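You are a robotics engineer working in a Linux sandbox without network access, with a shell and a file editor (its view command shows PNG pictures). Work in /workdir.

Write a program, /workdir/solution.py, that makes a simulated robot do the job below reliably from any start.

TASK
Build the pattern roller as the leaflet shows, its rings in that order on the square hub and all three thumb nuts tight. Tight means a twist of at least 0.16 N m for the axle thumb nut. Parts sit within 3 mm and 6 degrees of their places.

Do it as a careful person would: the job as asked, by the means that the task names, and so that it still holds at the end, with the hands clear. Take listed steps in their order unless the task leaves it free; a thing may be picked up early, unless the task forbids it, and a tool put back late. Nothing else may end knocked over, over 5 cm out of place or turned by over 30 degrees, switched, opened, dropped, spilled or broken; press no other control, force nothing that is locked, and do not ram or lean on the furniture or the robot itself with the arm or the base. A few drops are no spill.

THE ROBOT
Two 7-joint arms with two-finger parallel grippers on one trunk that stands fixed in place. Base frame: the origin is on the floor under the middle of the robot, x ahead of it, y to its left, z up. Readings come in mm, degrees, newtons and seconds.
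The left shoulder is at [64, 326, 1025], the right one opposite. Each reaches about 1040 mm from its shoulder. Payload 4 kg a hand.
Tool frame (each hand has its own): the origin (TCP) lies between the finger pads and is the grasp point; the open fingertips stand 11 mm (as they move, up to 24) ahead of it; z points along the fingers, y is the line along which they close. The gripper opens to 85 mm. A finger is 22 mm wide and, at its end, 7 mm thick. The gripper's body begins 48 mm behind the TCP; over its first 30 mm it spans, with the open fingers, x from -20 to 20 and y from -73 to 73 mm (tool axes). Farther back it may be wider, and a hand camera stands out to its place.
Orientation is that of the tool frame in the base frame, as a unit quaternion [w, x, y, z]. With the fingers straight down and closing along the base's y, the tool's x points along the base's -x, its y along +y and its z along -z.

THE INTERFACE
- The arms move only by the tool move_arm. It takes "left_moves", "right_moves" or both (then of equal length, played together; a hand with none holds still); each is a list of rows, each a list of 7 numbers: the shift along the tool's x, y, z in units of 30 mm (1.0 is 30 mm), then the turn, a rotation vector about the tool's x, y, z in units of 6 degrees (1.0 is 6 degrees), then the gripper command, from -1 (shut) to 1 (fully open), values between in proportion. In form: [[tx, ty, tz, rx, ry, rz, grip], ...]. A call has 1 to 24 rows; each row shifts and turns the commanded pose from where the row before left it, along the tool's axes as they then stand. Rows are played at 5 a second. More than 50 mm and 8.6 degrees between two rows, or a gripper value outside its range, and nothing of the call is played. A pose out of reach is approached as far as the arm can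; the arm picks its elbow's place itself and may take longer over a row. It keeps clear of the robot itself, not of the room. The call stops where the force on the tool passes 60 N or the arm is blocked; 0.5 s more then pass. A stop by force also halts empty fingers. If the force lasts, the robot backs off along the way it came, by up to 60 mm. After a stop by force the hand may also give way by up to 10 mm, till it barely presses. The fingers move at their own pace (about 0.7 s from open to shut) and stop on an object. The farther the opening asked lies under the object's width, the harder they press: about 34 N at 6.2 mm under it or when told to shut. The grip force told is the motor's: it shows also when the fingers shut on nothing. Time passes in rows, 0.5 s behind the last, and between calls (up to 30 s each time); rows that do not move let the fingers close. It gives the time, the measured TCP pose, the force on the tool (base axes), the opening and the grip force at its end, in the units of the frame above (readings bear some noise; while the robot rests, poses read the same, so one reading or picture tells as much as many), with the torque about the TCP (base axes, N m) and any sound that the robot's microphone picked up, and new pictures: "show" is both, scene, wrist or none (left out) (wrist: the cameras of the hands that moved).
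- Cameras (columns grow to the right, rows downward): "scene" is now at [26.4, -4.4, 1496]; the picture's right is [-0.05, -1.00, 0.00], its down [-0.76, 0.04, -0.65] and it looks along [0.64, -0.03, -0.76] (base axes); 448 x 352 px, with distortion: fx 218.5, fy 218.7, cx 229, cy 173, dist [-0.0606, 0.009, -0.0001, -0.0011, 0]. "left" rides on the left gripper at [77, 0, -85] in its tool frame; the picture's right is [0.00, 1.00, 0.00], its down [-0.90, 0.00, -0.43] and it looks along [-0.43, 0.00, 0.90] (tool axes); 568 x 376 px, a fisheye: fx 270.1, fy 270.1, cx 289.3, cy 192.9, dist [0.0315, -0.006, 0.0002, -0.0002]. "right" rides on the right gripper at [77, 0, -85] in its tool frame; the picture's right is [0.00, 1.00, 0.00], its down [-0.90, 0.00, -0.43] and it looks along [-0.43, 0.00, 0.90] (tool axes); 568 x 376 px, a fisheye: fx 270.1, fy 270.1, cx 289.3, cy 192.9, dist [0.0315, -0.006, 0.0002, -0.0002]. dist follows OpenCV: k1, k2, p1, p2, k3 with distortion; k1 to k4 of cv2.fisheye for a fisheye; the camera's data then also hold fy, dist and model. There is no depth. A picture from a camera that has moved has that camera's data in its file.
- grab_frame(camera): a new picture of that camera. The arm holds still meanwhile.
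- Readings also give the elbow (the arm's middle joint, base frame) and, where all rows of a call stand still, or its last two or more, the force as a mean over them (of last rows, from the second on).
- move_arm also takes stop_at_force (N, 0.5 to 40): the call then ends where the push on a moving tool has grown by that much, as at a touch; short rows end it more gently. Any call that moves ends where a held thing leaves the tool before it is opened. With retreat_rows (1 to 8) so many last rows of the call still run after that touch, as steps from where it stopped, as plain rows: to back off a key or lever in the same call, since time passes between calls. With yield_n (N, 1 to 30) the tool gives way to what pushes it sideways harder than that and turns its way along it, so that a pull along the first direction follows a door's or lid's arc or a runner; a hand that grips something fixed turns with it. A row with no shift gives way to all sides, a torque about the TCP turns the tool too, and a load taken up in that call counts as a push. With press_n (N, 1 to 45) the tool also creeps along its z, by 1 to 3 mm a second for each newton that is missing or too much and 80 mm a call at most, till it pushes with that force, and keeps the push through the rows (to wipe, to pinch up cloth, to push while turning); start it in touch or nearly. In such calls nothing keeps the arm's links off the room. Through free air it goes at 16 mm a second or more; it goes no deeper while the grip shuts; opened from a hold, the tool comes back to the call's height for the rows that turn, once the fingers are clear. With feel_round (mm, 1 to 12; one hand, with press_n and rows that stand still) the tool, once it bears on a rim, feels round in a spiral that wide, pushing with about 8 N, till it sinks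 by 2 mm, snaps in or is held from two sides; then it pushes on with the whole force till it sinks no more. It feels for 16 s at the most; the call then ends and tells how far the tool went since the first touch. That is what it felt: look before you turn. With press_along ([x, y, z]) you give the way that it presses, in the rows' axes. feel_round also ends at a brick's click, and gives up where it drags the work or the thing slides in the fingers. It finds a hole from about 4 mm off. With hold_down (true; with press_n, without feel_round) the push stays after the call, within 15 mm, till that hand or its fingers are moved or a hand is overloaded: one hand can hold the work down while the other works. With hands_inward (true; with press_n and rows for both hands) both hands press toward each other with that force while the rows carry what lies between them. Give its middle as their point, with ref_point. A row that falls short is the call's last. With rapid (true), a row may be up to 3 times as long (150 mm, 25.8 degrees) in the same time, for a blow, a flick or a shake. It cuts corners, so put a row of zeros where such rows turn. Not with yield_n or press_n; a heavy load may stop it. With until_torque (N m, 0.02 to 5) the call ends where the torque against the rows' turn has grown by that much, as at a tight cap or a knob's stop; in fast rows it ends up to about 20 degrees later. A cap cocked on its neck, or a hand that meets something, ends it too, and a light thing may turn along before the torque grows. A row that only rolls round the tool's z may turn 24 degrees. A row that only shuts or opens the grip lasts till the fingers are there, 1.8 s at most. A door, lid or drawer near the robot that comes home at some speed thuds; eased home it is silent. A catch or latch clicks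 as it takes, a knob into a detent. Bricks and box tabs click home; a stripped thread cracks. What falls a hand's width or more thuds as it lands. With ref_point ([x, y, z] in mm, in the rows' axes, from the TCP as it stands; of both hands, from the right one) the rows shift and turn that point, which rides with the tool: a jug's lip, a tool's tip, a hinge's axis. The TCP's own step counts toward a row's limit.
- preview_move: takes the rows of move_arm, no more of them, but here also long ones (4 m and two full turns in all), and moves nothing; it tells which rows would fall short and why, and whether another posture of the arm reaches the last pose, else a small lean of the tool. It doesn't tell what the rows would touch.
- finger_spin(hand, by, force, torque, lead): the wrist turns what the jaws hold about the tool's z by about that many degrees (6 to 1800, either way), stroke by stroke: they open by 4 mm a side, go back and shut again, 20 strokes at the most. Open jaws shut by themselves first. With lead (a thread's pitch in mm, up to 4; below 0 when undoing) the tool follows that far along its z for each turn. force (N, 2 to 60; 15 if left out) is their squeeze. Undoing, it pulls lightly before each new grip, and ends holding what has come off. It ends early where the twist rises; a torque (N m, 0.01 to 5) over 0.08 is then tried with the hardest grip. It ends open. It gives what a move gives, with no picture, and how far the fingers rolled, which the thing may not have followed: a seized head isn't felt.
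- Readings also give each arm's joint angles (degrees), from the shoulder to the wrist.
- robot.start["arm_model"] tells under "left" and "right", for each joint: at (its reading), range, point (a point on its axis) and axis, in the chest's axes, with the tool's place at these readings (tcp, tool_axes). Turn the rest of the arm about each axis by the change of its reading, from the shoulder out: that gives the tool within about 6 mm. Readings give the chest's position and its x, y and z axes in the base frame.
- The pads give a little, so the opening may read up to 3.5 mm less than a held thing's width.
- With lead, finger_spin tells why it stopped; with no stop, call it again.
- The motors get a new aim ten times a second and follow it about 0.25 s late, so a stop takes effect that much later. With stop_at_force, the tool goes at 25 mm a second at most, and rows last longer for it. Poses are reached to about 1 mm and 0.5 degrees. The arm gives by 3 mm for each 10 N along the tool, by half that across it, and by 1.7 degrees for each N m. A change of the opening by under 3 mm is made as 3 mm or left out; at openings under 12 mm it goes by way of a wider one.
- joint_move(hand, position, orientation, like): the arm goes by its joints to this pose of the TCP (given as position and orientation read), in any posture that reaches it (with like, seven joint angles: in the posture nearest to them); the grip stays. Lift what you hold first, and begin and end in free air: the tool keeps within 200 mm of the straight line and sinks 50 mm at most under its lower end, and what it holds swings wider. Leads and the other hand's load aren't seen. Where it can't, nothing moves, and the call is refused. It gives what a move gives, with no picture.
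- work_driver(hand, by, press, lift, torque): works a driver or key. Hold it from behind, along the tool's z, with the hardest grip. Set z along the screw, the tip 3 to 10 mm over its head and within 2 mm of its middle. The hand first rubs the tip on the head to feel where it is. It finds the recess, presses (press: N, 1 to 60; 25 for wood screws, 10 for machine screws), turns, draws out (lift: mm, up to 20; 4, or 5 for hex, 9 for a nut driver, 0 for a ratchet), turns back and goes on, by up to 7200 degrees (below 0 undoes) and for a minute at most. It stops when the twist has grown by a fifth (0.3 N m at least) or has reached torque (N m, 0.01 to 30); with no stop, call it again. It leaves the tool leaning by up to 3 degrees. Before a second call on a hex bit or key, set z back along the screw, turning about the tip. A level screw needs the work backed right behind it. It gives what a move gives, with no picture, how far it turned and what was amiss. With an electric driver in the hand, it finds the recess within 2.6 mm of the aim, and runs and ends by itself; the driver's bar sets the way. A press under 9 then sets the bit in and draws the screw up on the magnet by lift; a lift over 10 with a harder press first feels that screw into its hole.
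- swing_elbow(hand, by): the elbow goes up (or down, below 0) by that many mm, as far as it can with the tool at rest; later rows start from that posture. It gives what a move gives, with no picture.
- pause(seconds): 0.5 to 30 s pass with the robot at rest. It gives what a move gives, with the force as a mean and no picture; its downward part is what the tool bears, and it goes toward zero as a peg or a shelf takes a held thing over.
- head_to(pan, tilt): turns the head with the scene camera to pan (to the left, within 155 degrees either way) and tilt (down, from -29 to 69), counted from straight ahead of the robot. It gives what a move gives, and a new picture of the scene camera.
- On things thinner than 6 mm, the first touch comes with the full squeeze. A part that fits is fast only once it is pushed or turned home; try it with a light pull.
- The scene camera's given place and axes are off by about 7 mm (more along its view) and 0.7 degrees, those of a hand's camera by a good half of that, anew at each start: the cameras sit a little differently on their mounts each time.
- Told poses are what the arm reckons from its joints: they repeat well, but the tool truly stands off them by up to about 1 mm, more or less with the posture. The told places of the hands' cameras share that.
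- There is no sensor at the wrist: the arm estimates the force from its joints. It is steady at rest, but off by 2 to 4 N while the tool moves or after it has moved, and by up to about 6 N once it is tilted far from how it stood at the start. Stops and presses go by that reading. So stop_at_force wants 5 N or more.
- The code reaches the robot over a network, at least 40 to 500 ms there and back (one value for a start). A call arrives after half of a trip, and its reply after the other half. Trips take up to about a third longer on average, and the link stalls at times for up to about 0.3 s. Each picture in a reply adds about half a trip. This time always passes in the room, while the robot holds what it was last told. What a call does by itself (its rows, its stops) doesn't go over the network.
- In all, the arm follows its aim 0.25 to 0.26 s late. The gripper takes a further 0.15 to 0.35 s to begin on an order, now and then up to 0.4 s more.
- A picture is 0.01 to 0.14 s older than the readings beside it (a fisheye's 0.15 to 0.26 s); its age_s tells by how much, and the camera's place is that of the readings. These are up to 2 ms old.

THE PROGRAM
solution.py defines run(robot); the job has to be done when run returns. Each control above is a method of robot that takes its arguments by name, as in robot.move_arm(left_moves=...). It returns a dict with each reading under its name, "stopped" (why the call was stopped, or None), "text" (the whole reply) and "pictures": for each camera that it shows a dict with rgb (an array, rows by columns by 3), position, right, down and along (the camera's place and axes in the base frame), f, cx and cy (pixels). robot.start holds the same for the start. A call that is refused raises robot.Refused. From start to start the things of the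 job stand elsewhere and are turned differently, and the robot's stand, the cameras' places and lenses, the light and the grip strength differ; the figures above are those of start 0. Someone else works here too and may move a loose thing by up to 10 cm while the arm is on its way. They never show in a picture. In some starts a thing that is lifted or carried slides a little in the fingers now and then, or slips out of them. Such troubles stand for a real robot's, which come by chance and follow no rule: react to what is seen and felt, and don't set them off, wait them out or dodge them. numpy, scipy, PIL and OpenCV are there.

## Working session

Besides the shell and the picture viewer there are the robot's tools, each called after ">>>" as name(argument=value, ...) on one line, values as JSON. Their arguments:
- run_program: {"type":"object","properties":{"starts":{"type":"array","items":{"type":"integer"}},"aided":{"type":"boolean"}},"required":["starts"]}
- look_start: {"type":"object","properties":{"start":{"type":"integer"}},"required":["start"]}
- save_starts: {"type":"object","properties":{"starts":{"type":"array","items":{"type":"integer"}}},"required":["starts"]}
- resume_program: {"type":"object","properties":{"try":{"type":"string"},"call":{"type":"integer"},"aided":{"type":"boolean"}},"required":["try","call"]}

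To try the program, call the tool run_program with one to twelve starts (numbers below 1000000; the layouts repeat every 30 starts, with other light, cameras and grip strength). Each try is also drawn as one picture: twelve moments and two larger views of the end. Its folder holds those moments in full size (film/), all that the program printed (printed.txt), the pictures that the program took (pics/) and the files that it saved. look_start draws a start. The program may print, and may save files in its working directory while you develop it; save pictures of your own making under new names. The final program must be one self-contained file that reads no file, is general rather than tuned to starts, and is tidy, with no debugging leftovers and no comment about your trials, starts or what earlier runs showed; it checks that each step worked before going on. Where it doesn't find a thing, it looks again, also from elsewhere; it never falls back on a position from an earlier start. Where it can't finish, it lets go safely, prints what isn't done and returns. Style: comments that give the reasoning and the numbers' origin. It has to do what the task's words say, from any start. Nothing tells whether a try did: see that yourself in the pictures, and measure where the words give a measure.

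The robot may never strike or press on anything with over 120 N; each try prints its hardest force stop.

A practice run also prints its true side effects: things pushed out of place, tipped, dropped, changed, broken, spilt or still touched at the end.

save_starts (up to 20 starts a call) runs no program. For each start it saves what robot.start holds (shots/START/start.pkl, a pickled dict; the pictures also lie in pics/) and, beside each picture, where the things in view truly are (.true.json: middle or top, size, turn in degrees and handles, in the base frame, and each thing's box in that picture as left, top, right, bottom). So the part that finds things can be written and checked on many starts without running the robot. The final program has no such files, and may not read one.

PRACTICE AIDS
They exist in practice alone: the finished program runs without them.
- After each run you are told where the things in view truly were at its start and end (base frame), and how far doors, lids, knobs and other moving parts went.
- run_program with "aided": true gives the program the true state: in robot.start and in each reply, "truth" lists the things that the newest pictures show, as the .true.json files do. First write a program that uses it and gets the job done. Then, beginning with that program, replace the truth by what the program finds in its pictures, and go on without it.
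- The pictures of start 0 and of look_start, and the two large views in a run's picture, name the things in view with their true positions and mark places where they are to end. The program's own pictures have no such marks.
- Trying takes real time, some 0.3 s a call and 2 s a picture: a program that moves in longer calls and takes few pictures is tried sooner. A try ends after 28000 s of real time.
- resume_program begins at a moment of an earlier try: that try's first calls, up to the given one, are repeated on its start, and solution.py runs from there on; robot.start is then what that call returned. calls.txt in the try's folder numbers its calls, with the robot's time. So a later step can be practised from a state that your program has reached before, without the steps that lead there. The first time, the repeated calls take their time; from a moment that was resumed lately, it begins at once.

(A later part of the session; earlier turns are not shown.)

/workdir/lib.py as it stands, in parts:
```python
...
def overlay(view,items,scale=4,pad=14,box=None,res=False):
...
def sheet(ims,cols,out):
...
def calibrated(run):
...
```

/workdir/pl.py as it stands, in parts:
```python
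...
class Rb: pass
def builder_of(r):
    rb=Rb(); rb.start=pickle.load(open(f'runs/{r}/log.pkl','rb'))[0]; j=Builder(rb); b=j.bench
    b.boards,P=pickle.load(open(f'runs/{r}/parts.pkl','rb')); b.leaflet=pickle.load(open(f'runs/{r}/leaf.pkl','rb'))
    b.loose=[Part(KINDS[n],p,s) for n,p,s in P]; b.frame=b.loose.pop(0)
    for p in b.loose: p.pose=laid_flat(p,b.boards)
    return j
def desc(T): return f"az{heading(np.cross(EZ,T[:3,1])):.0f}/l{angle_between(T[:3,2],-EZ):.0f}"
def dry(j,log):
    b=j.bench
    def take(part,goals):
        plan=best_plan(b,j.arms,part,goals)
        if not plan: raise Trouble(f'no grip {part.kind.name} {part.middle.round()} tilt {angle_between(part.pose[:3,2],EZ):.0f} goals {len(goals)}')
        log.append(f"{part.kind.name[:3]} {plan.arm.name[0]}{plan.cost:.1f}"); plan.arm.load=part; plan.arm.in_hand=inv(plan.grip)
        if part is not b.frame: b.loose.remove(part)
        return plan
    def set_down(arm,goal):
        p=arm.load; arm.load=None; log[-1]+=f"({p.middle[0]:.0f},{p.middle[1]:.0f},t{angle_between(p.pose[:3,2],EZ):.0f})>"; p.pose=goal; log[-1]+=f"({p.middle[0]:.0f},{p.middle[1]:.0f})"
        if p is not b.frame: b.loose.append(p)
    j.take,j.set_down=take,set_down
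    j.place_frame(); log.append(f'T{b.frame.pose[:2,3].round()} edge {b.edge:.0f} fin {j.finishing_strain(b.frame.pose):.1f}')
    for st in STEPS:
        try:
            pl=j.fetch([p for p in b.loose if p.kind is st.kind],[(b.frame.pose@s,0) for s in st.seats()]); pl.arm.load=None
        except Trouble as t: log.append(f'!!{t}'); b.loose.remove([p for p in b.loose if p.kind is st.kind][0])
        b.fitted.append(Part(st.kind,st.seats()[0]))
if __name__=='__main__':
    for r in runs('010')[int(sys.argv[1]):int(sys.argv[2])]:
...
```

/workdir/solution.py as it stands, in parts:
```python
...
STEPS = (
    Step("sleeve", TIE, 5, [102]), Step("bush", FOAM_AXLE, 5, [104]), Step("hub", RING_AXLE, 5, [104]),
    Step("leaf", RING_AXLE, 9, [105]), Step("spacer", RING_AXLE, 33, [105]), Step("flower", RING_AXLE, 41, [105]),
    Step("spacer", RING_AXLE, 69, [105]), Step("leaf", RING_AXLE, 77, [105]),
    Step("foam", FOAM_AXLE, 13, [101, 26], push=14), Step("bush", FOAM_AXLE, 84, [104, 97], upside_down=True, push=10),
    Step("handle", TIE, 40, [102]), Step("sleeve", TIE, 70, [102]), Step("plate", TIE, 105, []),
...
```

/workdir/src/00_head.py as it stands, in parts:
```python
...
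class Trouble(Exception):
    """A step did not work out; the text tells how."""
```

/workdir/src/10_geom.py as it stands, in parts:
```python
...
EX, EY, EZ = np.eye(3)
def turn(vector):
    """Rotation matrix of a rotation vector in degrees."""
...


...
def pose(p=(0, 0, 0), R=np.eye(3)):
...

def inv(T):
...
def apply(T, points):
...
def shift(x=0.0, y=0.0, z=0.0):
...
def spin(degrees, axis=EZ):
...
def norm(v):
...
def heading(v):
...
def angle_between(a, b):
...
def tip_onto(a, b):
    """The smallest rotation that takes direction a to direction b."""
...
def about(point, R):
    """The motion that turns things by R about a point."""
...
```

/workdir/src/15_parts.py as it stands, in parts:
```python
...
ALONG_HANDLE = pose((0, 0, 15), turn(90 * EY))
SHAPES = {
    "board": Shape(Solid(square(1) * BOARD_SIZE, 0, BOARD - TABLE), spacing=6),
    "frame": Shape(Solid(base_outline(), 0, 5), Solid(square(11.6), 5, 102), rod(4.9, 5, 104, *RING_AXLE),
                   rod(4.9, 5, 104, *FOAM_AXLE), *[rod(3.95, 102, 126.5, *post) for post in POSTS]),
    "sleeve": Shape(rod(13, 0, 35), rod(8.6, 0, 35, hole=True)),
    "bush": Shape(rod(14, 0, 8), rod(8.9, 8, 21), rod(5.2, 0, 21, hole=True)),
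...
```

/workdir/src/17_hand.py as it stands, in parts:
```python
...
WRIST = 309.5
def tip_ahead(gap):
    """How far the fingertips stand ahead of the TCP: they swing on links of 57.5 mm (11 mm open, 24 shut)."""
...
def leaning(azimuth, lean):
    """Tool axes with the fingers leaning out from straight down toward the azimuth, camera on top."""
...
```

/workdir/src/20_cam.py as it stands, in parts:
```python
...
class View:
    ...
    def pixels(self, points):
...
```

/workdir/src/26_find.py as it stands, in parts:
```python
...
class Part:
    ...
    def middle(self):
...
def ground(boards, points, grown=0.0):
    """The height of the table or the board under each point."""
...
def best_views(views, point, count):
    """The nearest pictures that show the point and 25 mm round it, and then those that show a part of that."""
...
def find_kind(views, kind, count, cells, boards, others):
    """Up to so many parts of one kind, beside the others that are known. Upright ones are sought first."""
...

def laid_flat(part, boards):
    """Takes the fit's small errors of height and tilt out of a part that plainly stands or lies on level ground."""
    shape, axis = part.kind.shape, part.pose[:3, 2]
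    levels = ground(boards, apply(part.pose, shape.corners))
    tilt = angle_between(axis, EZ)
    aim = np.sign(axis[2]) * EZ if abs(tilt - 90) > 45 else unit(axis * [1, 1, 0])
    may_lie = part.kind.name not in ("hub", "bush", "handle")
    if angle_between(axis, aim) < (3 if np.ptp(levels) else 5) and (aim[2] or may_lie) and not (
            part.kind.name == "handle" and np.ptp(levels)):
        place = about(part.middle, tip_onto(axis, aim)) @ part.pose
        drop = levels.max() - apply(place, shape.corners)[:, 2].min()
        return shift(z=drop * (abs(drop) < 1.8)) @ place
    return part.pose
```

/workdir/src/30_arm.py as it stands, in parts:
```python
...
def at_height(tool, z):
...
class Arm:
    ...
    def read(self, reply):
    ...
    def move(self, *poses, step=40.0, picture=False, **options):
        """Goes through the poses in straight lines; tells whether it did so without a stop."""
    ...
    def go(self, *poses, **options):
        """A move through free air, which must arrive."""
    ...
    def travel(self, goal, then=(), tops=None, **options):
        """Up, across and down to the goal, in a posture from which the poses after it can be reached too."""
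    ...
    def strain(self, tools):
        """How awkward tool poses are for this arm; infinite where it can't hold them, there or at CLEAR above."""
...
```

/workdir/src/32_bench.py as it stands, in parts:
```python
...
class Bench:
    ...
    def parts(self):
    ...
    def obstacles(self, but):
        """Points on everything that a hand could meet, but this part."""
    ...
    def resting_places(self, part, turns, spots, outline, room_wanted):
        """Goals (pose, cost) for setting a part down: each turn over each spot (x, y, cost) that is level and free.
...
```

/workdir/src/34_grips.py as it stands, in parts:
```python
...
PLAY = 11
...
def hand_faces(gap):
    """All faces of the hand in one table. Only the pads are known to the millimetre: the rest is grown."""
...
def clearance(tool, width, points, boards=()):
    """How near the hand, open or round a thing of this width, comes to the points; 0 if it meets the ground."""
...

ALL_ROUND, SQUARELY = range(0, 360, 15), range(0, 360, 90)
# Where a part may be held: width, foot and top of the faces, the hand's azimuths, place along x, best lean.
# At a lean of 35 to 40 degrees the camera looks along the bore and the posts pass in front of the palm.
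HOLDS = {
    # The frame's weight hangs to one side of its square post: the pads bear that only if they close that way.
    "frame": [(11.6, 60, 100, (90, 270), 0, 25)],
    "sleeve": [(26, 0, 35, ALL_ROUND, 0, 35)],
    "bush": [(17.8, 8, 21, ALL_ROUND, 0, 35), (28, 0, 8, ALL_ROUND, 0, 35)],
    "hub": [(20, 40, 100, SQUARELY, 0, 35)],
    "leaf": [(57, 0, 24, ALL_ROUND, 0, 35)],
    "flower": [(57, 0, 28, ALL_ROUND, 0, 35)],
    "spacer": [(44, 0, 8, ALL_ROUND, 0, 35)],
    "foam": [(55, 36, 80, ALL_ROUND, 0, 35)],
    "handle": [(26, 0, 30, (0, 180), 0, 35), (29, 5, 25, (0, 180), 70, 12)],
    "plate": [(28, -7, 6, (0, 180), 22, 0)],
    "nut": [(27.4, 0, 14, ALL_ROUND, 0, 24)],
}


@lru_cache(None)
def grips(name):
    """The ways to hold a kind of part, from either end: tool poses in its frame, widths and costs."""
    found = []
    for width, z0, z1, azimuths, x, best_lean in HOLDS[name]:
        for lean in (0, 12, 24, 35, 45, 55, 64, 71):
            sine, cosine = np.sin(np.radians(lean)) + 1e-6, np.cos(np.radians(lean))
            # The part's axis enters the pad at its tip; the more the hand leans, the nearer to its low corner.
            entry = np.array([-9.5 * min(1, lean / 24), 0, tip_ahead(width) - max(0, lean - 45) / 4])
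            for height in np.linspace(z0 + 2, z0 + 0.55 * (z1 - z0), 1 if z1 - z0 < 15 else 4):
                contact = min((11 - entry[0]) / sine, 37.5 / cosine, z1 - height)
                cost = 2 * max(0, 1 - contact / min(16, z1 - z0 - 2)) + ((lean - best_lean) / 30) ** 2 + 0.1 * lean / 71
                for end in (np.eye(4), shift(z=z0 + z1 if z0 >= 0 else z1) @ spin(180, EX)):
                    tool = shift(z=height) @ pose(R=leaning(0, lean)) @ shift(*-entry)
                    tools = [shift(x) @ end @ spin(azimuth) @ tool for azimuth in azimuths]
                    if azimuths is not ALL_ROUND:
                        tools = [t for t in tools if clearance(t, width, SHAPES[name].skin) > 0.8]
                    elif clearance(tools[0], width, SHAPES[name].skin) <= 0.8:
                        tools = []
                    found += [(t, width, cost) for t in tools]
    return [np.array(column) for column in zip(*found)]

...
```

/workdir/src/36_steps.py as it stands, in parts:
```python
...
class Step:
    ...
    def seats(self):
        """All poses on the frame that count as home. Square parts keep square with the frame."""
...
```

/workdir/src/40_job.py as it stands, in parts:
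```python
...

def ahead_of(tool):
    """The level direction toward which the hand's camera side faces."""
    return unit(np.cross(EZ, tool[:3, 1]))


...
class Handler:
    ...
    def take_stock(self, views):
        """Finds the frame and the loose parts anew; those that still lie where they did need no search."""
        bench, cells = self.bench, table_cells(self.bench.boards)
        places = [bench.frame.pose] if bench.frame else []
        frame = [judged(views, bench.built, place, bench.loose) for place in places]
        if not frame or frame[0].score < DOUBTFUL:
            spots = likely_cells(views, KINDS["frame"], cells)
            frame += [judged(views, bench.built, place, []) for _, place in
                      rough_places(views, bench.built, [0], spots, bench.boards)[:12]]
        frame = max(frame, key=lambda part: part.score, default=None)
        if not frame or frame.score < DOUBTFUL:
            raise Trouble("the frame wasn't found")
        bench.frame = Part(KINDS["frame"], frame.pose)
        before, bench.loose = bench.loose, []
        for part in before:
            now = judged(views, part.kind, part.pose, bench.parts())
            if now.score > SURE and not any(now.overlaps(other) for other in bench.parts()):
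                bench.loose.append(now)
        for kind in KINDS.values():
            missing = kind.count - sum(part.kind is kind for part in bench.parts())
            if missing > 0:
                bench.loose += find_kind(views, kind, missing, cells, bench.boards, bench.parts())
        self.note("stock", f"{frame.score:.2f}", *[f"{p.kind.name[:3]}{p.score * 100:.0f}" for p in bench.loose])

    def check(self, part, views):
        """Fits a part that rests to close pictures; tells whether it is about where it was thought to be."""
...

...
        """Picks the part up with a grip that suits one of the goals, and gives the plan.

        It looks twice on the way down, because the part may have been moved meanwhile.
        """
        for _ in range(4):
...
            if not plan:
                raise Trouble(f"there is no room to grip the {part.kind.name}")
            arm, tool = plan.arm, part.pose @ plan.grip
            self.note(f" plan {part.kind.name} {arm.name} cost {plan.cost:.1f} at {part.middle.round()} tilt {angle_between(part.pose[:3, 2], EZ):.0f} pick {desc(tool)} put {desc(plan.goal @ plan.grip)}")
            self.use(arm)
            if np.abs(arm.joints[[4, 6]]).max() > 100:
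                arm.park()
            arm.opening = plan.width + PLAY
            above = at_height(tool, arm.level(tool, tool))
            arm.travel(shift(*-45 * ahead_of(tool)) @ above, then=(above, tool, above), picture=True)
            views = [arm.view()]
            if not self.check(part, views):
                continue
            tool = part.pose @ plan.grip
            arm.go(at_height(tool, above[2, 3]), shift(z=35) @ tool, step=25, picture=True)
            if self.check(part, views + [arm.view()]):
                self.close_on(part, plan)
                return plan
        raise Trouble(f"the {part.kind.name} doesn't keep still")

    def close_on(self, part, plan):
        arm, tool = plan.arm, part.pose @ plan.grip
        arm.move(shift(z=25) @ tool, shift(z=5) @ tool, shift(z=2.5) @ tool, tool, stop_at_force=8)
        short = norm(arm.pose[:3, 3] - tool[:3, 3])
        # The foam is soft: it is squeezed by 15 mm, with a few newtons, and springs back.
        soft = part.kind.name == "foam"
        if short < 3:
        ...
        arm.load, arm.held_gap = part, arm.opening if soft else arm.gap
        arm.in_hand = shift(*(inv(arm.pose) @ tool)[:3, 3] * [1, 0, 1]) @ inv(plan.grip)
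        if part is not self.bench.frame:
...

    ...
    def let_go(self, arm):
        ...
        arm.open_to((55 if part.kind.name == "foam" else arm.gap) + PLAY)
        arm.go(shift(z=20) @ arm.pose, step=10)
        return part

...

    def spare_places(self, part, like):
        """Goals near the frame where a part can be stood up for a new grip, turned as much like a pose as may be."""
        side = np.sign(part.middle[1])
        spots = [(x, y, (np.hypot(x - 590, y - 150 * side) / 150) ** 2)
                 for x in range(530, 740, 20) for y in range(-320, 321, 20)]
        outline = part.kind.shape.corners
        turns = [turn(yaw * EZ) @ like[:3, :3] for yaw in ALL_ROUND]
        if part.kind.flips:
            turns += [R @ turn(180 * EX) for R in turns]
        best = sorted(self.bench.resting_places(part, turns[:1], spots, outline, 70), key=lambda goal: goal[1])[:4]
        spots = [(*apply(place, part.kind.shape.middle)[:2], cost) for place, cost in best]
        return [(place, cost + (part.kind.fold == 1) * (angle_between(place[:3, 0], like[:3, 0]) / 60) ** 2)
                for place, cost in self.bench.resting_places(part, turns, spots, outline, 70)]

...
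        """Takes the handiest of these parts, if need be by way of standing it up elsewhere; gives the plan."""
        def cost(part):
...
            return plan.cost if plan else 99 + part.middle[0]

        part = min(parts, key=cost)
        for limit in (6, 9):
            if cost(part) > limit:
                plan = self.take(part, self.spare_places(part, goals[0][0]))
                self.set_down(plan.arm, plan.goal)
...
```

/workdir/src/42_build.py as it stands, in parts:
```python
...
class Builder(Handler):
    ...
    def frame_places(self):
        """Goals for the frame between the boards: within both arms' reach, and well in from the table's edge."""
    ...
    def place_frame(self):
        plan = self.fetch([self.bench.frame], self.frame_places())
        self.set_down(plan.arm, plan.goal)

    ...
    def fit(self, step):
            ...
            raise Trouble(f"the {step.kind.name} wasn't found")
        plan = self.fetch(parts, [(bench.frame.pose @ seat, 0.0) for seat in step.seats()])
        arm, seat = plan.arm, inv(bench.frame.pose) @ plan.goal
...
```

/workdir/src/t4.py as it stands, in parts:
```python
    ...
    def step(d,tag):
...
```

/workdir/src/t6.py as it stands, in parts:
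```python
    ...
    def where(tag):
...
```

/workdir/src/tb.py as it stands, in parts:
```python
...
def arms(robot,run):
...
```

```bash
cd /workdir && cat > hard.py <<'EOF'
from pl import *
C=[(2,'nut',562,-316),(5,'hub',567,70),(8,'sleeve',760,-150),(8,'nut',516,-286),(9,'sleeve',488,-233),(13,'sleeve',834,-448),(13,'nut',512,-485),(14,'spacer',611,252),(14,'nut',540,-323),(19,'hub',933,193),(19,'sleeve',827,-191),(29,'sleeve',517,-47)]
if __name__=='__main__':
  ims=[]
  for s,n,x,y in C:
    r=f'010_start{s}'; j=builder_of(r); V,T=calibrated(r); b=j.bench
    p=min(b.loose,key=lambda p:norm(p.middle[:2]-[x,y])); v=best_views(V,p.middle,1)[0]
    c=v.pixels(p.middle).astype(int); w=int(60*270/norm(v.eye-p.middle)); 
    im=overlay(v,[(p.kind.shape,v.back@p.pose,[])],300,box=(max(c[0]-w,0),max(c[1]-w,0),c[0]+w,c[1]+w)); cv2.putText(im,f'{s} {n}',(4,18),0,.6,(0,0,255),2); ims.append(im)
    t=min(T,key=lambda t:norm(np.array(t['centre'])-p.middle))
    tools,widths,costs=grips(n); pts=b.obstacles(p); st=np.min([a.strain(p.pose@tools) for a in j.arms],0)
    room=np.array([clearance(p.pose@t,w,pts,b.boards) if np.isfinite(c) else -9 for t,w,c in zip(tools,widths,st)])
    print(s,n,p.middle.round(1),'axis',p.pose[:3,2].round(2),'x',p.pose[:3,0].round(2),'true',t['centre'],t['tilt'],'reach',np.isfinite(st).sum(),'of',len(st),'best room',room.max().round(1),(room>.8).sum())
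  sheet(ims,4,'v/s.png')
EOF
rm -f v/s.png; python3 hard.py
```

```text
2 nut [ 561.7 -315.8  754.5] axis [-0.8  -0.2   0.57] x [ 0.24 -0.97  0.01] true [562.0, -317.0, 752.0] 47 reach 31 of 384 best room 0.0 0
5 hub [567.2  69.7 754.4] axis [ 0.2  -0.98 -0.04] x [0.91 0.17 0.39] true [567.0, 70.0, 755.0] 93 reach 42 of 164 best room 0.0 0
8 sleeve [ 760.4 -150.3  753. ] axis [-0.02 -1.    0.  ] x [ 1.   -0.02  0.02] true [760.0, -149.0, 752.0] 90 reach 185 of 1536 best room 0.0 0
8 nut [ 515.9 -285.6  749.6] axis [-0.51 -0.05  0.86] x [-0.39 -0.88 -0.29] true [516.0, -286.0, 751.0] 33 reach 58 of 384 best room 0.0 0
9 sleeve [ 487.9 -233.4  753. ] axis [ 0.99  0.12 -0.  ] x [-0.12  0.99  0.  ] true [488.0, -234.0, 752.0] 90 reach 157 of 1536 best room 0.0 0
13 sleeve [ 834.  -448.2  753. ] axis [ 0.97 -0.24 -0.  ] x [0.24 0.97 0.1 ] true [834.0, -447.0, 752.0] 90 reach 0 of 1536 best room -9 0
13 nut [ 512.3 -485.   748.8] axis [-0.32 -0.03  0.95] x [ 0.95 -0.03  0.32] true [656.0, -539.0, 765.0] 0 reach 103 of 384 best room 0.2 0
14 spacer [610.8 251.8 748.3] axis [0.03 0.18 0.98] x [ 0.3   0.94 -0.18] true [613.0, 253.0, 752.0] 0 reach 124 of 384 best room 0.0 0
14 nut [ 539.7 -322.7  751. ] axis [-0.73 -0.22  0.64] x [ 0.41 -0.9   0.15] true [541.0, -323.0, 752.0] 48 reach 34 of 384 best room 0.0 0
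19 hub [933.  192.8 754. ] axis [ 0.98 -0.15 -0.09] x [0.15 0.99 0.01] true [933.0, 192.0, 754.0] 96 reach 0 of 164 best room -9 0
19 sleeve [ 826.7 -191.1  753. ] axis [ 0.42  0.91 -0.  ] x [-0.9   0.42 -0.1 ] true [827.0, -191.0, 752.0] 90 reach 132 of 1536 best room 0.0 0
29 sleeve [516.6 -47.5 750.6] axis [ 0.11 -0.99  0.  ] x [0.96 0.11 0.26] true [516.0, -47.0, 752.0] 90 reach 365 of 1536 best room 0.0 0
```

View /workdir/v/s.png

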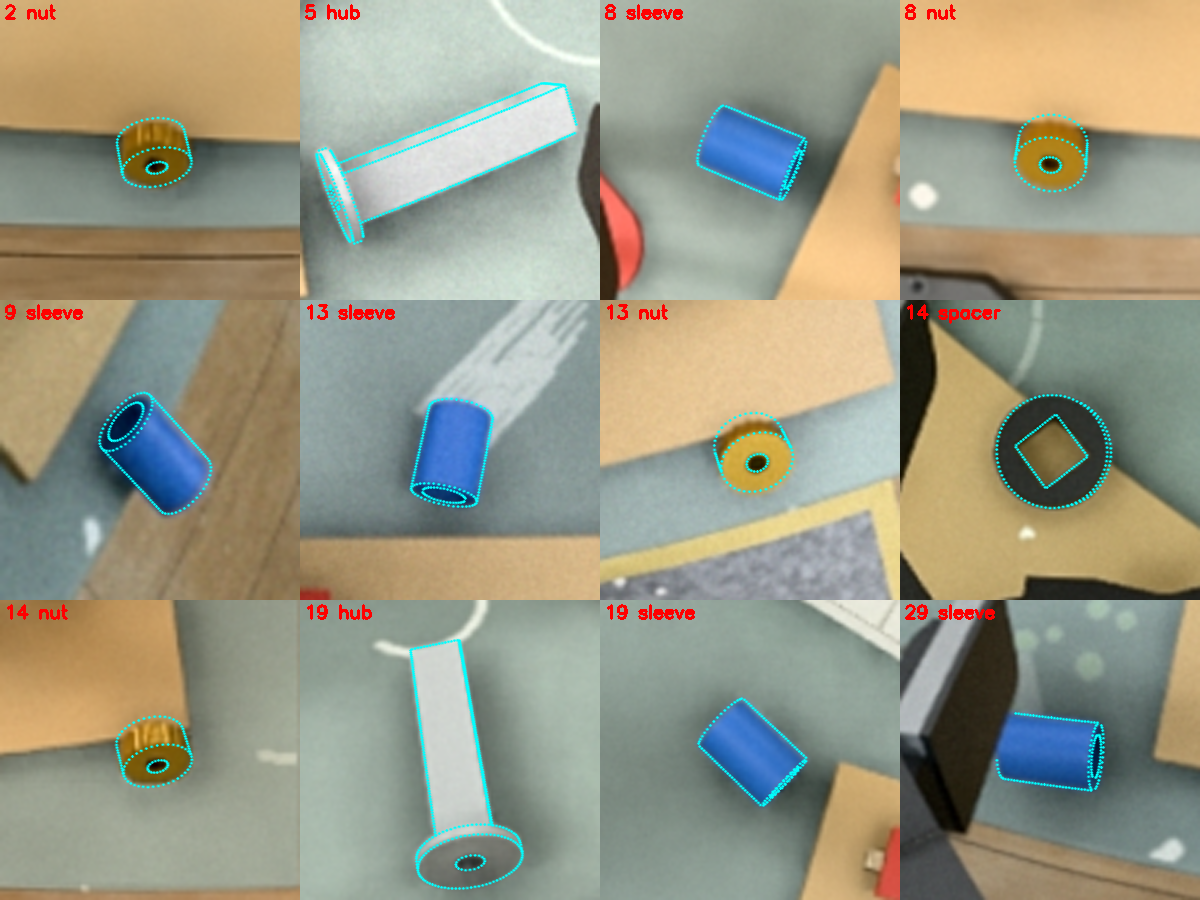

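```bash
cd /workdir && cp -r src src_bak1 && python3 - <<'EOF'
def sub(f,a,b):
    s=open(f).read(); assert s.count(a)==1,(f,a,s.count(a)); open(f,'w').write(s.replace(a,b))
f='src/34_grips.py'
s=open(f).read()
i=s.index('ALL_ROUND, SQUARELY')
s=s[:i]+'''ALL_ROUND, SQUARELY = range(0, 360, 15), range(0, 360, 90)
# Below 0 the camera is on the hand's low side. From both ends of a part, these go all the way round.
LEANS = (-75, -60, -45, -30, -15, 0, 12, 24, 35, 45, 55, 64, 72, 90)


def upward(tools):
    """The direction in the plane of the pads that is nearest to straight up."""
    closing = tools[..., :3, 1]
    up = EZ - closing[..., 2:] * closing
    return up / (np.linalg.norm(up, axis=-1, keepdims=True) + 1e-9)


class Hold:
    """Where a part may be held: faces this far apart that run from z0 to z1 along the z of place.

    Without azimuths it is round. below is how far the fingertips may reach past z0. lean is the best
    angle between fingers and bore: at 35 degrees the camera looks along it and the posts pass in front of the palm.
    """

    def __init__(self, name, width, z0, z1, azimuths=None, lean=35, place=np.eye(4), below=-2):
        self.name, self.width, self.z0, self.z1 = name, width, z0, z1
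        self.azimuths, self.lean, self.place, self.below = azimuths, lean, place, below

    @cached_property
    def tools(self):
        """Tool poses in the hold's frame that keep the hand off the rest of the part."""
        found, length, skin = [], self.z1 - self.z0, apply(inv(self.place), SHAPES[self.name].skin)
        for lean in LEANS:
            # The axis enters the pad at its tip; the more the hand leans, the nearer to its low corner.
            entry = np.array([-9.5 * np.clip(lean / 24, -1, 1), 0, tip_ahead(self.width) - max(0, abs(lean) - 45) / 4])
            for height in np.linspace(-self.below, 0.55 * length, 1 if length < 15 else 4):
                tool = shift(z=self.z0 + height) @ pose(R=leaning(0, lean)) @ shift(*-entry)
                for end in (np.eye(4), shift(z=self.z0 + self.z1) @ spin(180, EX)):
                    for azimuth in self.azimuths or [0]:
                        turned = end @ spin(azimuth) @ tool
                        if clearance(turned, self.width, skin) > 0.8:
                            found += [turned] if self.azimuths else [spin(a) @ turned for a in ALL_ROUND]
        return np.array(found)

    def grips(self, part):
        """Tool poses in the part's frame. Round holds are turned so that some of them close exactly level."""
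        twist = 0 if self.azimuths else heading((part.pose @ self.place)[2, :3])
        return self.place @ spin(twist) @ self.tools

    def backed_off(self, part, grips, boards):
        """The grips, each drawn up between the pads as far as it takes to keep the hand 1.2 mm off the ground."""
        tools, lift = part.pose @ grips, 0.0
        for gap in (round(self.width) + 3, round(self.width) + PLAY):
            corners, grown = hand_faces(gap)[3:]
            corners = corners @ tools[:, :3, :3].swapaxes(1, 2) + tools[:, None, :3, 3]
            lift = np.maximum(lift, (ground(boards, corners, 2.0) + 1.2 + 2 * grown - corners[..., 2]).max(1))
        up = upward(tools)
        tools[:, :3, 3] += up * (lift / np.maximum(up[:, 2], 0.1))[:, None]
        return inv(part.pose) @ tools

    def costs(self, grips):
        """Low for grips with much of the faces well within the pads and with a good lean; infinite for unsafe ones."""
        line = apply(self.place, np.outer(np.arange(self.z0 + 0.5, self.z1), EZ))
        x, _, z = np.moveaxis((line - grips[:, None, :3, 3]) @ grips[:, :3, :3], -1, 0)
        back = tip_ahead(self.width) - z
        # A round part is touched along one line only; flat faces reach to both sides of it.
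        depth = np.minimum(11 - np.abs(x), np.minimum(back, 37.5 - back)) + (5 if self.azimuths else 0)
        contact = np.clip(depth / 3, 0, 1).sum(1)
        lean = np.degrees(np.arctan(-grips[:, 2, 0] / (grips[:, 2, 2] + 1e-9)))
        cost = 2 * np.maximum(0, 1 - contact / min(14, len(line) - 3)) + np.minimum(((lean - self.lean) / 30) ** 2, 3)
        return np.where(contact > 2.5, cost + 3 * grips[:, 2, 1] ** 2, np.inf)


HOLDS = (
    # The frame's weight hangs to one side of its square post: the pads bear that only if they close that way.
    Hold("frame", 11.6, 60, 100, (90, 270), 25),
    Hold("sleeve", 26, 0, 35), Hold("bush", 17.8, 8, 21), Hold("bush", 28, 0, 8), Hold("hub", 20, 40, 100, SQUARELY),
    Hold("leaf", 57, 0, 24), Hold("flower", 57, 0, 28), Hold("spacer", 44, 0, 8), Hold("foam", 55, 36, 80),
    Hold("handle", 26, 0, 30, (0, 180)), Hold("handle", 29, 55, 90, lean=12, place=ALONG_HANDLE),
    Hold("plate", 28, 0, 6, (0, 180), 0, shift(22), below=5), Hold("nut", 27.4, 0, 14, lean=24))


class Plan:
    """Which arm takes a part, how, and in which of the allowed poses it leaves it."""

    def __init__(self, arm, hold, ideal, goal, cost):
        self.arm, self.hold, self.ideal, self.goal, self.cost = arm, hold, ideal, goal, cost

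    def tool(self, part, boards):
        """Where the hand must be to grip the part as it is now known to lie."""
        return part.pose @ self.hold.backed_off(part, self.ideal[None], boards)[0]


def best_plan(bench, arms, part, goals):
    """The easiest grip that has room both where the part lies and at one of the goals (pose, cost); or None."""
    places, extra = (np.array(column) for column in zip(*goals))
    points, known, best = bench.obstacles(part), {}, Plan(None, None, None, None, 14.0)

    def crowding(tool, width):
        key = (width, *np.round(tool[:3, 1:].ravel() * np.tile([50, 50, 2], 3)))
        if key not in known:
            room = clearance(tool, width, points, bench.boards)
            known[key] = np.inf if room < 0.8 else 2 * (max(0.0, 8 - room) / 7) ** 2
        return known[key]

    for arm, hold in ((arm, hold) for hold in HOLDS if hold.name == part.kind.name for arm in arms):
        ideal = hold.grips(part)
        ideal = ideal[np.isfinite(arm.strain(part.pose @ ideal)) & (np.abs((part.pose @ ideal)[:, 2, 1]) < 0.75)]
        grips = hold.backed_off(part, ideal, bench.boards)
        taking, leaving = part.pose @ grips, places[:, None] @ grips
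        again = sum(3.0 * (np.abs(taking - tool)[:, :3] < [0.4, 0.4, 0.4, 15]).all((1, 2))
                    for tool in bench.failed_grips)
        totals = hold.costs(grips) + again + arm.strain(taking) + arm.strain(leaving) + extra[:, None]
        # A hand that closes askew, at either end, comes near the ground and has to be slid off sideways.
        totals += 3 * (taking[:, 2, 1] ** 2 + leaving[..., 2, 1] ** 2)
        for goal, k in zip(*np.unravel_index(np.argsort(totals, axis=None), totals.shape)):
            if totals[goal, k] >= best.cost:
                break
            cost = totals[goal, k] + crowding(taking[k], hold.width)
            if cost < best.cost:
                cost += crowding(leaving[goal, k], hold.width)
            if cost < best.cost:
                best = Plan(arm, hold, ideal[k], places[goal], cost)
    return best if best.arm else None
'''
open(f,'w').write(s)

f='src/26_find.py'
s=open(f).read()
i=s.index('def laid_flat')
s=s[:i]+'''def at_rest(part, boards):
    """The part's pose without the fit's small errors: it can't sink into the ground, nor stand nearly upright on it."""
    shape, place = part.kind.shape, part.pose
    level, axis = np.ptp(ground(boards, apply(place, shape.corners))) == 0, place[:3, 2]
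    if angle_between(axis, np.sign(axis[2]) * EZ) < (5 if level else 3):
        place = about(part.middle, tip_onto(axis, np.sign(axis[2]) * EZ)) @ place
    points = apply(place, shape.skin)
    rise = (ground(boards, points, -2.0) - points[:, 2]).max()
    # What hangs higher than the fit's error rests on a peg, a rail or a post.
    return shift(z=rise * (rise > -1.8)) @ place
'''
open(f,'w').write(s)

f='src/40_job.py'
s=open(f).read().replace('laid_flat','at_rest').replace('plan.width','plan.hold.width')
s=s.replace("arm, tool = plan.arm, part.pose @ plan.grip\n            self.note","arm, tool = plan.arm, plan.tool(part, self.bench.boards)\n            self.note").replace('plan.goal @ plan.grip','plan.goal @ plan.ideal')
s=s.replace('''            arm.travel(shift(*-45 * ahead_of(tool)) @ above, then=(above, tool, above), picture=True)''','''            # A hand that leans out hides the part behind its fingers, unless it stands back a little.
            arm.travel(shift(*-45 * (tool[2, 0] > -0.1) * ahead_of(tool)) @ above, then=(above, tool, above), picture=True)''')
s=s.replace('''            tool = part.pose @ plan.grip
            arm.go(at_height(tool, above[2, 3]), shift(z=35) @ tool, step=25, picture=True)''','''            tool = plan.tool(part, self.bench.boards)
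            near = shift(*35 * upward(tool)) @ tool
            arm.go(at_height(near, above[2, 3]), near, step=25, picture=True)''')
s=s.replace('''        arm, tool = plan.arm, part.pose @ plan.grip
        arm.move(shift(z=25) @ tool, shift(z=5) @ tool, shift(z=2.5) @ tool, tool, stop_at_force=8)''','''        arm, tool = plan.arm, plan.tool(part, self.bench.boards)
        arm.move(*[shift(*z * upward(tool)) @ tool for z in (25, 5, 2.5, 0)], stop_at_force=8)''')
s=s.replace("* [1, 0, 1]) @ inv(plan.grip)","* [1, 0, 1]) @ inv(tool) @ part.pose")
s=s.replace("arm.go(shift(z=20) @ arm.pose, step=10)","arm.go(shift(*20 * upward(arm.pose)) @ arm.pose, step=10)")
s=s.replace('''bench.loose += find_kind(views, kind, missing, cells, bench.boards, bench.parts())
''','''bench.loose += find_kind(views, kind, missing, cells, bench.boards, bench.parts())
        for part in bench.loose:
            part.pose = at_rest(part, bench.boards)
''')
i=s.index('    def spare_places')
s=s[:i]+'''    def spare_places(self, part, like):
        """Goals within easy reach where a part can wait for a new grip, on its way to a pose like this one.

        It is stood up if that can be done. Else it is laid on its side so that it can be stood up from there.
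        """
        kind, bench, goals = part.kind, self.bench, []
        spots = [(x, y, (np.hypot(x - 570, y - 190 * np.sign(part.middle[1])) / 150) ** 2)
                 for x in range(530, 740, 20) for y in range(-360, 361, 20)]
        ends = [np.eye(3), turn(180 * EX)][:1 + kind.flips]
        attitudes = [like[:3, :3] @ end for end in ends]
        twist = heading(part.pose[2, :3])
        if kind.fold != 1:
            roll = turn(-(90 * round(twist / 90) if kind.name == "hub" else twist) * EZ)
            attitudes += [turn(-tilt * EY) @ roll for tilt in kind.tilts if 80 < tilt < 120]
        for R in attitudes:
            best = sorted(bench.resting_places(part, [R], spots, kind.shape.corners, 70), key=lambda goal: goal[1])[:3]
            best = [(*apply(place, kind.shape.middle)[:2], cost) for place, cost in best]
            turns = [turn(yaw * EZ) @ R for yaw in ALL_ROUND]
            for place, cost in bench.resting_places(part, turns, best, kind.shape.corners, 70):
                if abs(R[2, 2]) < 0.9:
                    # To stand it up, the hand comes with its camera toward the part's top and leans back.
                    tops = [place[:3, :3] @ end @ like[2, :3] for end in ends]
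                    cost += 3 + min(arm.strain(pose(place[:3, 3], leaning(heading(top), -30)))
                                    for top in tops for arm in self.arms)
                elif kind.fold == 1:
                    cost += (angle_between(place[:3, 0], like[:3, 0]) / 60) ** 2
                goals.append((place, cost))
        if not goals:
            raise Trouble(f"there is no free place for the {kind.name}")
        return goals

    def fetch(self, parts, goals):
        """Takes the handiest of these parts, if need be by way of setting it down elsewhere; gives the plan."""
        def cost(part):
            plan = best_plan(self.bench, self.arms, part, goals)
            return plan.cost if plan else 99 + part.middle[0]

        part = min(parts, key=cost)
        for limit in (7, 10, 14):
            if cost(part) <= limit:
                break
            plan = self.take(part, self.spare_places(part, goals[0][0]))
            self.set_down(plan.arm, plan.goal)
        return self.take(part, goals)
'''
open(f,'w').write(s)
s=open('pl.py').read().replace('laid_flat','at_rest').replace('inv(plan.grip)','inv(plan.ideal)')
s=s.replace('''{plan.cost:.1f}"); plan''','''{plan.cost:.1f}"+(f" {desc(part.pose@plan.ideal)}>{desc(plan.goal@plan.ideal)}" if plan.cost>3 or len(sys.argv)>3 else '')); plan''').replace('''f"({p.middle[0]:.0f},{p.middle[1]:.0f})"''','''f"({p.middle[0]:.0f},{p.middle[1]:.0f},t{angle_between(p.pose[:3,2],EZ):.0f})"''')
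open('pl.py','w').write(s)
sub('src/40_job.py','''def ahead_of(tool):''','''def ahead_of(tool):''')
EOF
sed -i 's/def desc(T): return .*/def desc(T): return f"az{heading(np.cross(EZ,T[:3,1])):.0f}\/l{np.degrees(np.arctan2(T[2,0],-T[2,2])):.0f}"+(f"s{np.degrees(np.arcsin(T[2,1])):.0f}" if abs(T[2,1])>.1 else "")/' pl.py src/dev_tail.py
(python3 pl.py 0 6 > a.txt 2>&1 &  python3 pl.py 6 12 > b.txt 2>&1; wait); cat a.txt b.txt
```

```text
1 fra l0.1(700,52,t0)>(640,91,t0)|T[624.  63.] edge 491 fin 0.4|sle r0.1|bus l3.7 az-57/l65s-30>az-112/l45|hub l0.1|lea l0.4|spa l1.8|flo l0.0|spa l2.1|lea l0.2|foa l0.9|bus l2.6|han r0.2|sle r0.2|pla r1.1|nut r0.5|nut l0.9|nut r0.1 10s
2 fra r2.2(684,-17,t0)>(620,24,t0)|T[604.  -4.] edge 544 fin 0.6|sle r0.2|bus l1.7|hub l0.2|lea l0.3|spa l1.9|flo l0.0|spa l2.5|lea l0.0|foa l1.6|bus l2.8|han r0.7|sle r0.0|pla r1.0|nut r0.2|nut r0.6|nut r4.6 az23/l9s12>az-60/l-45 12s
5 fra l5.5 az-80/l45>az-105/l45(706,-110,t0)>(590,-120,t0)|fra r0.7(590,-120,t0)>(640,21,t0)|T[624.  -7.] edge 495 fin 1.1|sle r0.2|bus l2.6|hub l1.9|lea l0.2|spa l3.0 az-87/l20>az-36/l35|flo l0.1|spa l3.1 az-14/l22>az-35/l35|lea l0.3|foa l0.3|bus l2.9|han r0.1|sle r0.4|pla r1.0|nut r0.1|nut r0.2|nut r0.5 9s
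8 fra r3.5 az-49/l35>az120/l35(704,-53,t0)>(630,-80,t0)|fra l0.2(630,-80,t0)>(610,39,t0)|T[594.  11.] edge 484 fin 0.4|sle r0.3|bus l1.8|hub l0.3|lea l0.3|spa l2.0|flo l0.1|spa l3.0|lea l0.1|foa l0.6(815,290,t14)>(630,260,t0)|foa l0.6|bus l2.9|han r4.1 az2/l15s-15>az-60/l15s-15(565,-458,t0)>(630,-100,t0)|han r1.0|sle r2.4|pla r1.0|nut r0.2|nut r0.3|nut r2.8 18s
9 fra r1.7(643,-38,t0)>(600,-8,t0)|T[584. -36.] edge 482 fin 0.7|sle r2.3|bus l1.7|hub l0.1|lea l0.4|spa l1.7|flo l0.0|spa l1.9|lea l0.3|foa l0.5|bus l3.1 az-24/l24>az-21/l24|han r4.5 az-38/l15>az-60/l15(735,-430,t0)>(710,-100,t0)|han r1.8|sle r0.5|pla r1.0|nut r0.2|nut r0.2|nut r1.0 15s
11 fra l2.3(710,69,t0)>(590,140,t0)|fra l0.3(590,140,t0)>(620,59,t0)|T[604.  31.] edge 489 fin 0.3|sle l0.2|bus l3.0 az-73/l52s-23>az-113/l45|hub l0.2|lea l0.4|spa l1.9|flo l0.2|spa l1.8|lea l0.3|foa l0.4|bus l3.0|han r0.2|sle r0.0|pla r1.0|nut r0.2|nut r0.4|nut r1.3 10s
13 fra r1.9(620,-180,t0)>(590,-66,t0)|T[574. -94.] edge 486 fin 1.3|sle r0.2|bus l1.5|hub l0.6|lea l0.4|spa l1.8|flo l0.0|spa l2.7|lea l0.4|foa l0.7|bus l2.7|han r2.3|sle r3.9 az-14/l30>az-54/l-60|pla r1.0|nut r0.3|nut r1.0|nut r1.5 11s
14 fra r2.4(558,57,t0)>(610,60,t0)|T[594.  32.] edge 479 fin 0.3|sle r0.3|bus l1.8|hub l0.2|lea l0.4|spa l1.9|flo l0.1|spa l1.9|lea l0.7|foa l1.1|bus l2.9|han r0.5|sle r0.1|pla r1.0|nut r0.2|nut r0.8|nut r4.3 az-130/l5s-33>az33/l45 11s
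19 fra r1.9(695,-65,t0)>(620,-23,t0)|T[604. -52.] edge 529 fin 1.2|sle r0.2|bus l2.2|!!no grip hub [933. 193. 755.] tilt 95 goals 91|lea l0.4|spa l1.8|flo l0.0|spa l1.8|lea l0.6|foa l0.7|bus l3.1 az9/l35>az-5/l35|han r2.5(738,-478,t0)>(630,-160,t0)|han r0.3|sle r2.6|pla r1.0|nut r0.2|nut r0.2|nut r1.0 10s
23 fra l0.1(677,-66,t0)>(610,9,t0)|T[594. -19.] edge 489 fin 0.6|sle r0.2|bus l1.6|hub l0.2|lea l0.4|spa l1.9|flo l0.2|spa l2.2|lea l0.3|foa l1.7|bus l2.7|han r0.4|sle r0.2|pla r1.0|nut r0.6|nut r0.7|nut r1.2 15s
28 fra r0.7(733,-66,t0)>(620,33,t0)|T[604.   5.] edge 485 fin 0.5|sle r0.3|bus l2.0|hub l0.3|lea l0.3|spa l2.0|flo l0.1|spa l2.9|lea l0.7|foa l0.7(815,363,t16)>(630,260,t0)|foa l0.6|bus l2.8|han r0.3|sle r0.1|pla r1.0|nut r0.1|nut r0.2|nut r0.4 16s
29 fra l0.2(674,100,t0)>(650,75,t0)|T[634.  47.] edge 483 fin 0.7|sle r0.2|bus l3.1 az37/l45>az-100/l45|hub l0.1|lea l0.3|spa l1.9|flo l0.0|spa l1.9|lea l0.7|foa l0.5(820,410,t12)>(550,180,t0)|foa l0.6|bus l2.7|han r5.1 az-10/l15>az-120/l15(752,-311,t0)>(650,-260,t0)|han r0.3|sle r0.7|pla r1.0|nut r0.8|nut l1.4|nut r2.2 13s
```

```bash
cd /workdir && python3 - <<'EOF'
def sub(f,a,b):
    s=open(f).read(); assert s.count(a)==1,(f,a,s.count(a)); open(f,'w').write(s.replace(a,b))
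f='src/34_grips.py'
sub(f,'def costs(self, grips):','def costs(self, grips, fitting):')
sub(f,'''"""Low for grips with much of the faces well within the pads and with a good lean; infinite for unsafe ones."""''','''"""Low for grips with much of the faces well within the pads, and with a good lean if the part is to be fitted."""''')
sub(f,'''        cost = 2 * np.maximum(0, 1 - contact / min(14, len(line) - 3)) + np.minimum(((lean - self.lean) / 30) ** 2, 3)
        return np.where(contact > 2.5, cost + 3 * grips[:, 2, 1] ** 2, np.inf)''','''        awkward = ((lean - self.lean) / 30) ** 2 + 8 * grips[:, 2, 1] ** 2
        cost = 2 * np.maximum(0, 1 - contact / min(14, len(line) - 3)) + awkward * (1 if fitting else 0.1)
        return np.where(contact > 2.5, cost, np.inf)''')
sub(f,'def best_plan(bench, arms, part, goals):','def best_plan(bench, arms, part, goals, fitting):')
sub(f,'hold.costs(grips)','hold.costs(grips, fitting)')
sub(f,'totals += 3 * (','totals += 5 * (')
f='src/40_job.py'
sub(f,'def take(self, part, goals):','def take(self, part, goals, fitting):')
sub(f,'''plan = best_plan(self.bench, self.arms, part, goals)
            if not plan:''','''plan = best_plan(self.bench, self.arms, part, goals, fitting)
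            if not plan:''')
s=open(f).read(); i=s.index('        if not goals:\n            raise Trouble(f"there is no free place for the {kind.name}")')
s=s[:i]+'''        return goals

    def fetch(self, parts, goals, fitting):
        """Takes the handiest of these parts, by way of setting it down elsewhere if that is much easier."""
        def cost(part, places, fitting):
            plan = best_plan(self.bench, self.arms, part, places, fitting) if places else None
            return plan.cost if plan else 99 + part.middle[0] / 1000

        part = min(parts, key=lambda part: cost(part, goals, fitting))
        for _ in range(3):
            direct = cost(part, goals, fitting)
            places = self.spare_places(part, goals[0][0]) if direct > 4 else []
            if cost(part, places, False) + 4 > direct:
                break
            plan = self.take(part, places, False)
            self.set_down(plan.arm, plan.goal)
        return self.take(part, goals, fitting)
'''
open(f,'w').write(s)
f='src/42_build.py'
sub(f,'self.frame_places())','self.frame_places(), False)')
sub(f,'for seat in step.seats()])','for seat in step.seats()], True)')
s=open('pl.py').read().replace('def take(part,goals):','def take(part,goals,f):').replace('part,goals)','part,goals,f)').replace('for s in st.seats()]);','for s in st.seats()],True);')
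open('pl.py','w').write(s)
EOF
cat > h2.py <<'EOF'
from pl import *
j=builder_of('010_start19'); b=j.bench; p=[p for p in b.loose if p.kind.name=='hub'][0]
print(b.leaflet[:3,3],heading(b.leaflet[:3,0]),p.pose.round(2))
h=[h for h in HOLDS if h.name=='hub'][0]; G=h.grips(p); pts=b.obstacles(p); a=j.arms[0]
for g in G:
    t=p.pose@g
    if abs(t[2,1])<.5 and t[2,2]<-.2 and t[0,2]>0.3:
        g2=h.backed_off(p,g[None],b.boards); t=p.pose@g2[0]
        w=t[:3,3]-WRIST*t[:3,2]-a.shoulder
        print(desc(t),t[:3,3].round(),'near',norm(w).round(),'strain',a.strain(t).round(1),'cost',h.costs(g2,False).round(1),'room',round(clearance(t,20,pts,b.boards),1))
EOF
python3 h2.py
```

```text
[ 923.5 -114.5  740. ] -14.0 [[  0.15   0.09   0.98 883.76]
 [  0.99  -0.02  -0.15 200.23]
 [  0.01   1.    -0.09 759.43]
 [  0.     0.     0.     1.  ]]Traceback (most recent call last):
  File "/workdir/h2.py", line 10, in <module>
    print(desc(t),t[:3,3].round(),'near',norm(w).round(),'strain',a.strain(t).round(1),'cost',h.costs(g2,False).round(1),'room',round(clearance(t,20,pts,b.boards),1))
                                         ^^^^^^^^^^^^^
AttributeError: 'float' object has no attribute 'round'
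```

```bash
cd /workdir && sed -i 's/norm(w).round()/round(norm(w))/' h2.py && python3 h2.py
```

```text
[ 923.5 -114.5  740. ] -14.0 [[  0.15   0.09   0.98 883.76]
 [  0.99  -0.02  -0.15 200.23]
 [  0.01   1.    -0.09 759.43]
 [  0.     0.     0.     1.  ]]
az-9/l25 [963. 188. 768.] near 781 strain inf cost [1.] room 10.0
az-9/l25 [953. 190. 768.] near 771 strain inf cost [1.] room 10.0
az-9/l25 [943. 191. 768.] near 761 strain inf cost [1.] room 10.0
az-9/l25 [933. 193. 768.] near 750 strain inf cost [1.] room 10.0
az-9/l40 [958. 189. 767.] near 707 strain inf cost [0.7] room 10.0
az-9/l40 [947. 191. 767.] near 697 strain 0.9 cost [0.7] room 10.0
az-9/l40 [937. 192. 767.] near 686 strain 0.6 cost [0.7] room 10.0
az-9/l40 [927. 194. 767.] near 676 strain 0.4 cost [0.7] room 10.0
az171/l-40 [958. 189. 767.] near 707 strain inf cost [0.] room 10.0
az171/l-40 [947. 191. 767.] near 697 strain inf cost [0.] room 10.0
az171/l-40 [937. 192. 767.] near 686 strain inf cost [0.] room 6.8
az171/l-40 [927. 194. 767.] near 676 strain inf cost [0.] room 4.0
az171/l-30 [961. 188. 768.] near 755 strain inf cost [0.] room 10.0
az171/l-30 [951. 190. 768.] near 745 strain inf cost [0.] room 10.0
az171/l-30 [941. 192. 768.] near 734 strain inf cost [0.] room 10.0
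az171/l-30 [931. 193. 768.] near 724 strain inf cost [0.] room 10.0
az171/l-21 [965. 188. 768.] near 803 strain inf cost [0.1] room 10.0
az171/l-21 [954. 189. 768.] near 793 strain inf cost [0.1] room 10.0
az171/l-21 [944. 191. 768.] near 782 strain inf cost [0.1] room 10.0
az171/l-21 [934. 193. 768.] near 772 strain inf cost [0.1] room 10.0
```

```bash
cd /workdir && cat >> h2.py <<'EOF'
b.frame.pose=pose([604,-52,740],turn(60*EZ))
S=j.spare_places(p,b.frame.pose@STEPS[2].seats()[0])
for g,c in S:
    if abs(g[2,2])<.9: print(apply(g,p.kind.shape.middle).round(),round(heading(g[:3,2])),round(float(c),1))
print(best_plan(b,j.arms,p,S,False))
EOF
python3 h2.py | tail -n +25
```

```text
[610.  40. 755.] 180 inf
[610.  40. 755.] -165 inf
[610.  40. 755.] -15 inf
[610.  40. 755.] 0 inf
[610.  40. 755.] 15 inf
[610.  40. 755.] 30 7.0
[610.  40. 755.] 150 8.5
[610.  40. 755.] 165 8.7
[630.  40. 755.] 180 inf
[630.  40. 755.] -165 inf
[630.  40. 755.] -15 inf
[630.  40. 755.] 0 inf
[630.  40. 755.] 15 inf
[630.  40. 755.] 30 inf
[630.  40. 755.] 165 8.8
[730. 140. 763.] 180 inf
[730. 140. 763.] -165 inf
[730. 140. 763.] -15 inf
[730. 140. 763.] 0 inf
[730. 140. 763.] 15 inf
[730. 140. 763.] 30 inf
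[730. 140. 763.] 165 inf
None
```

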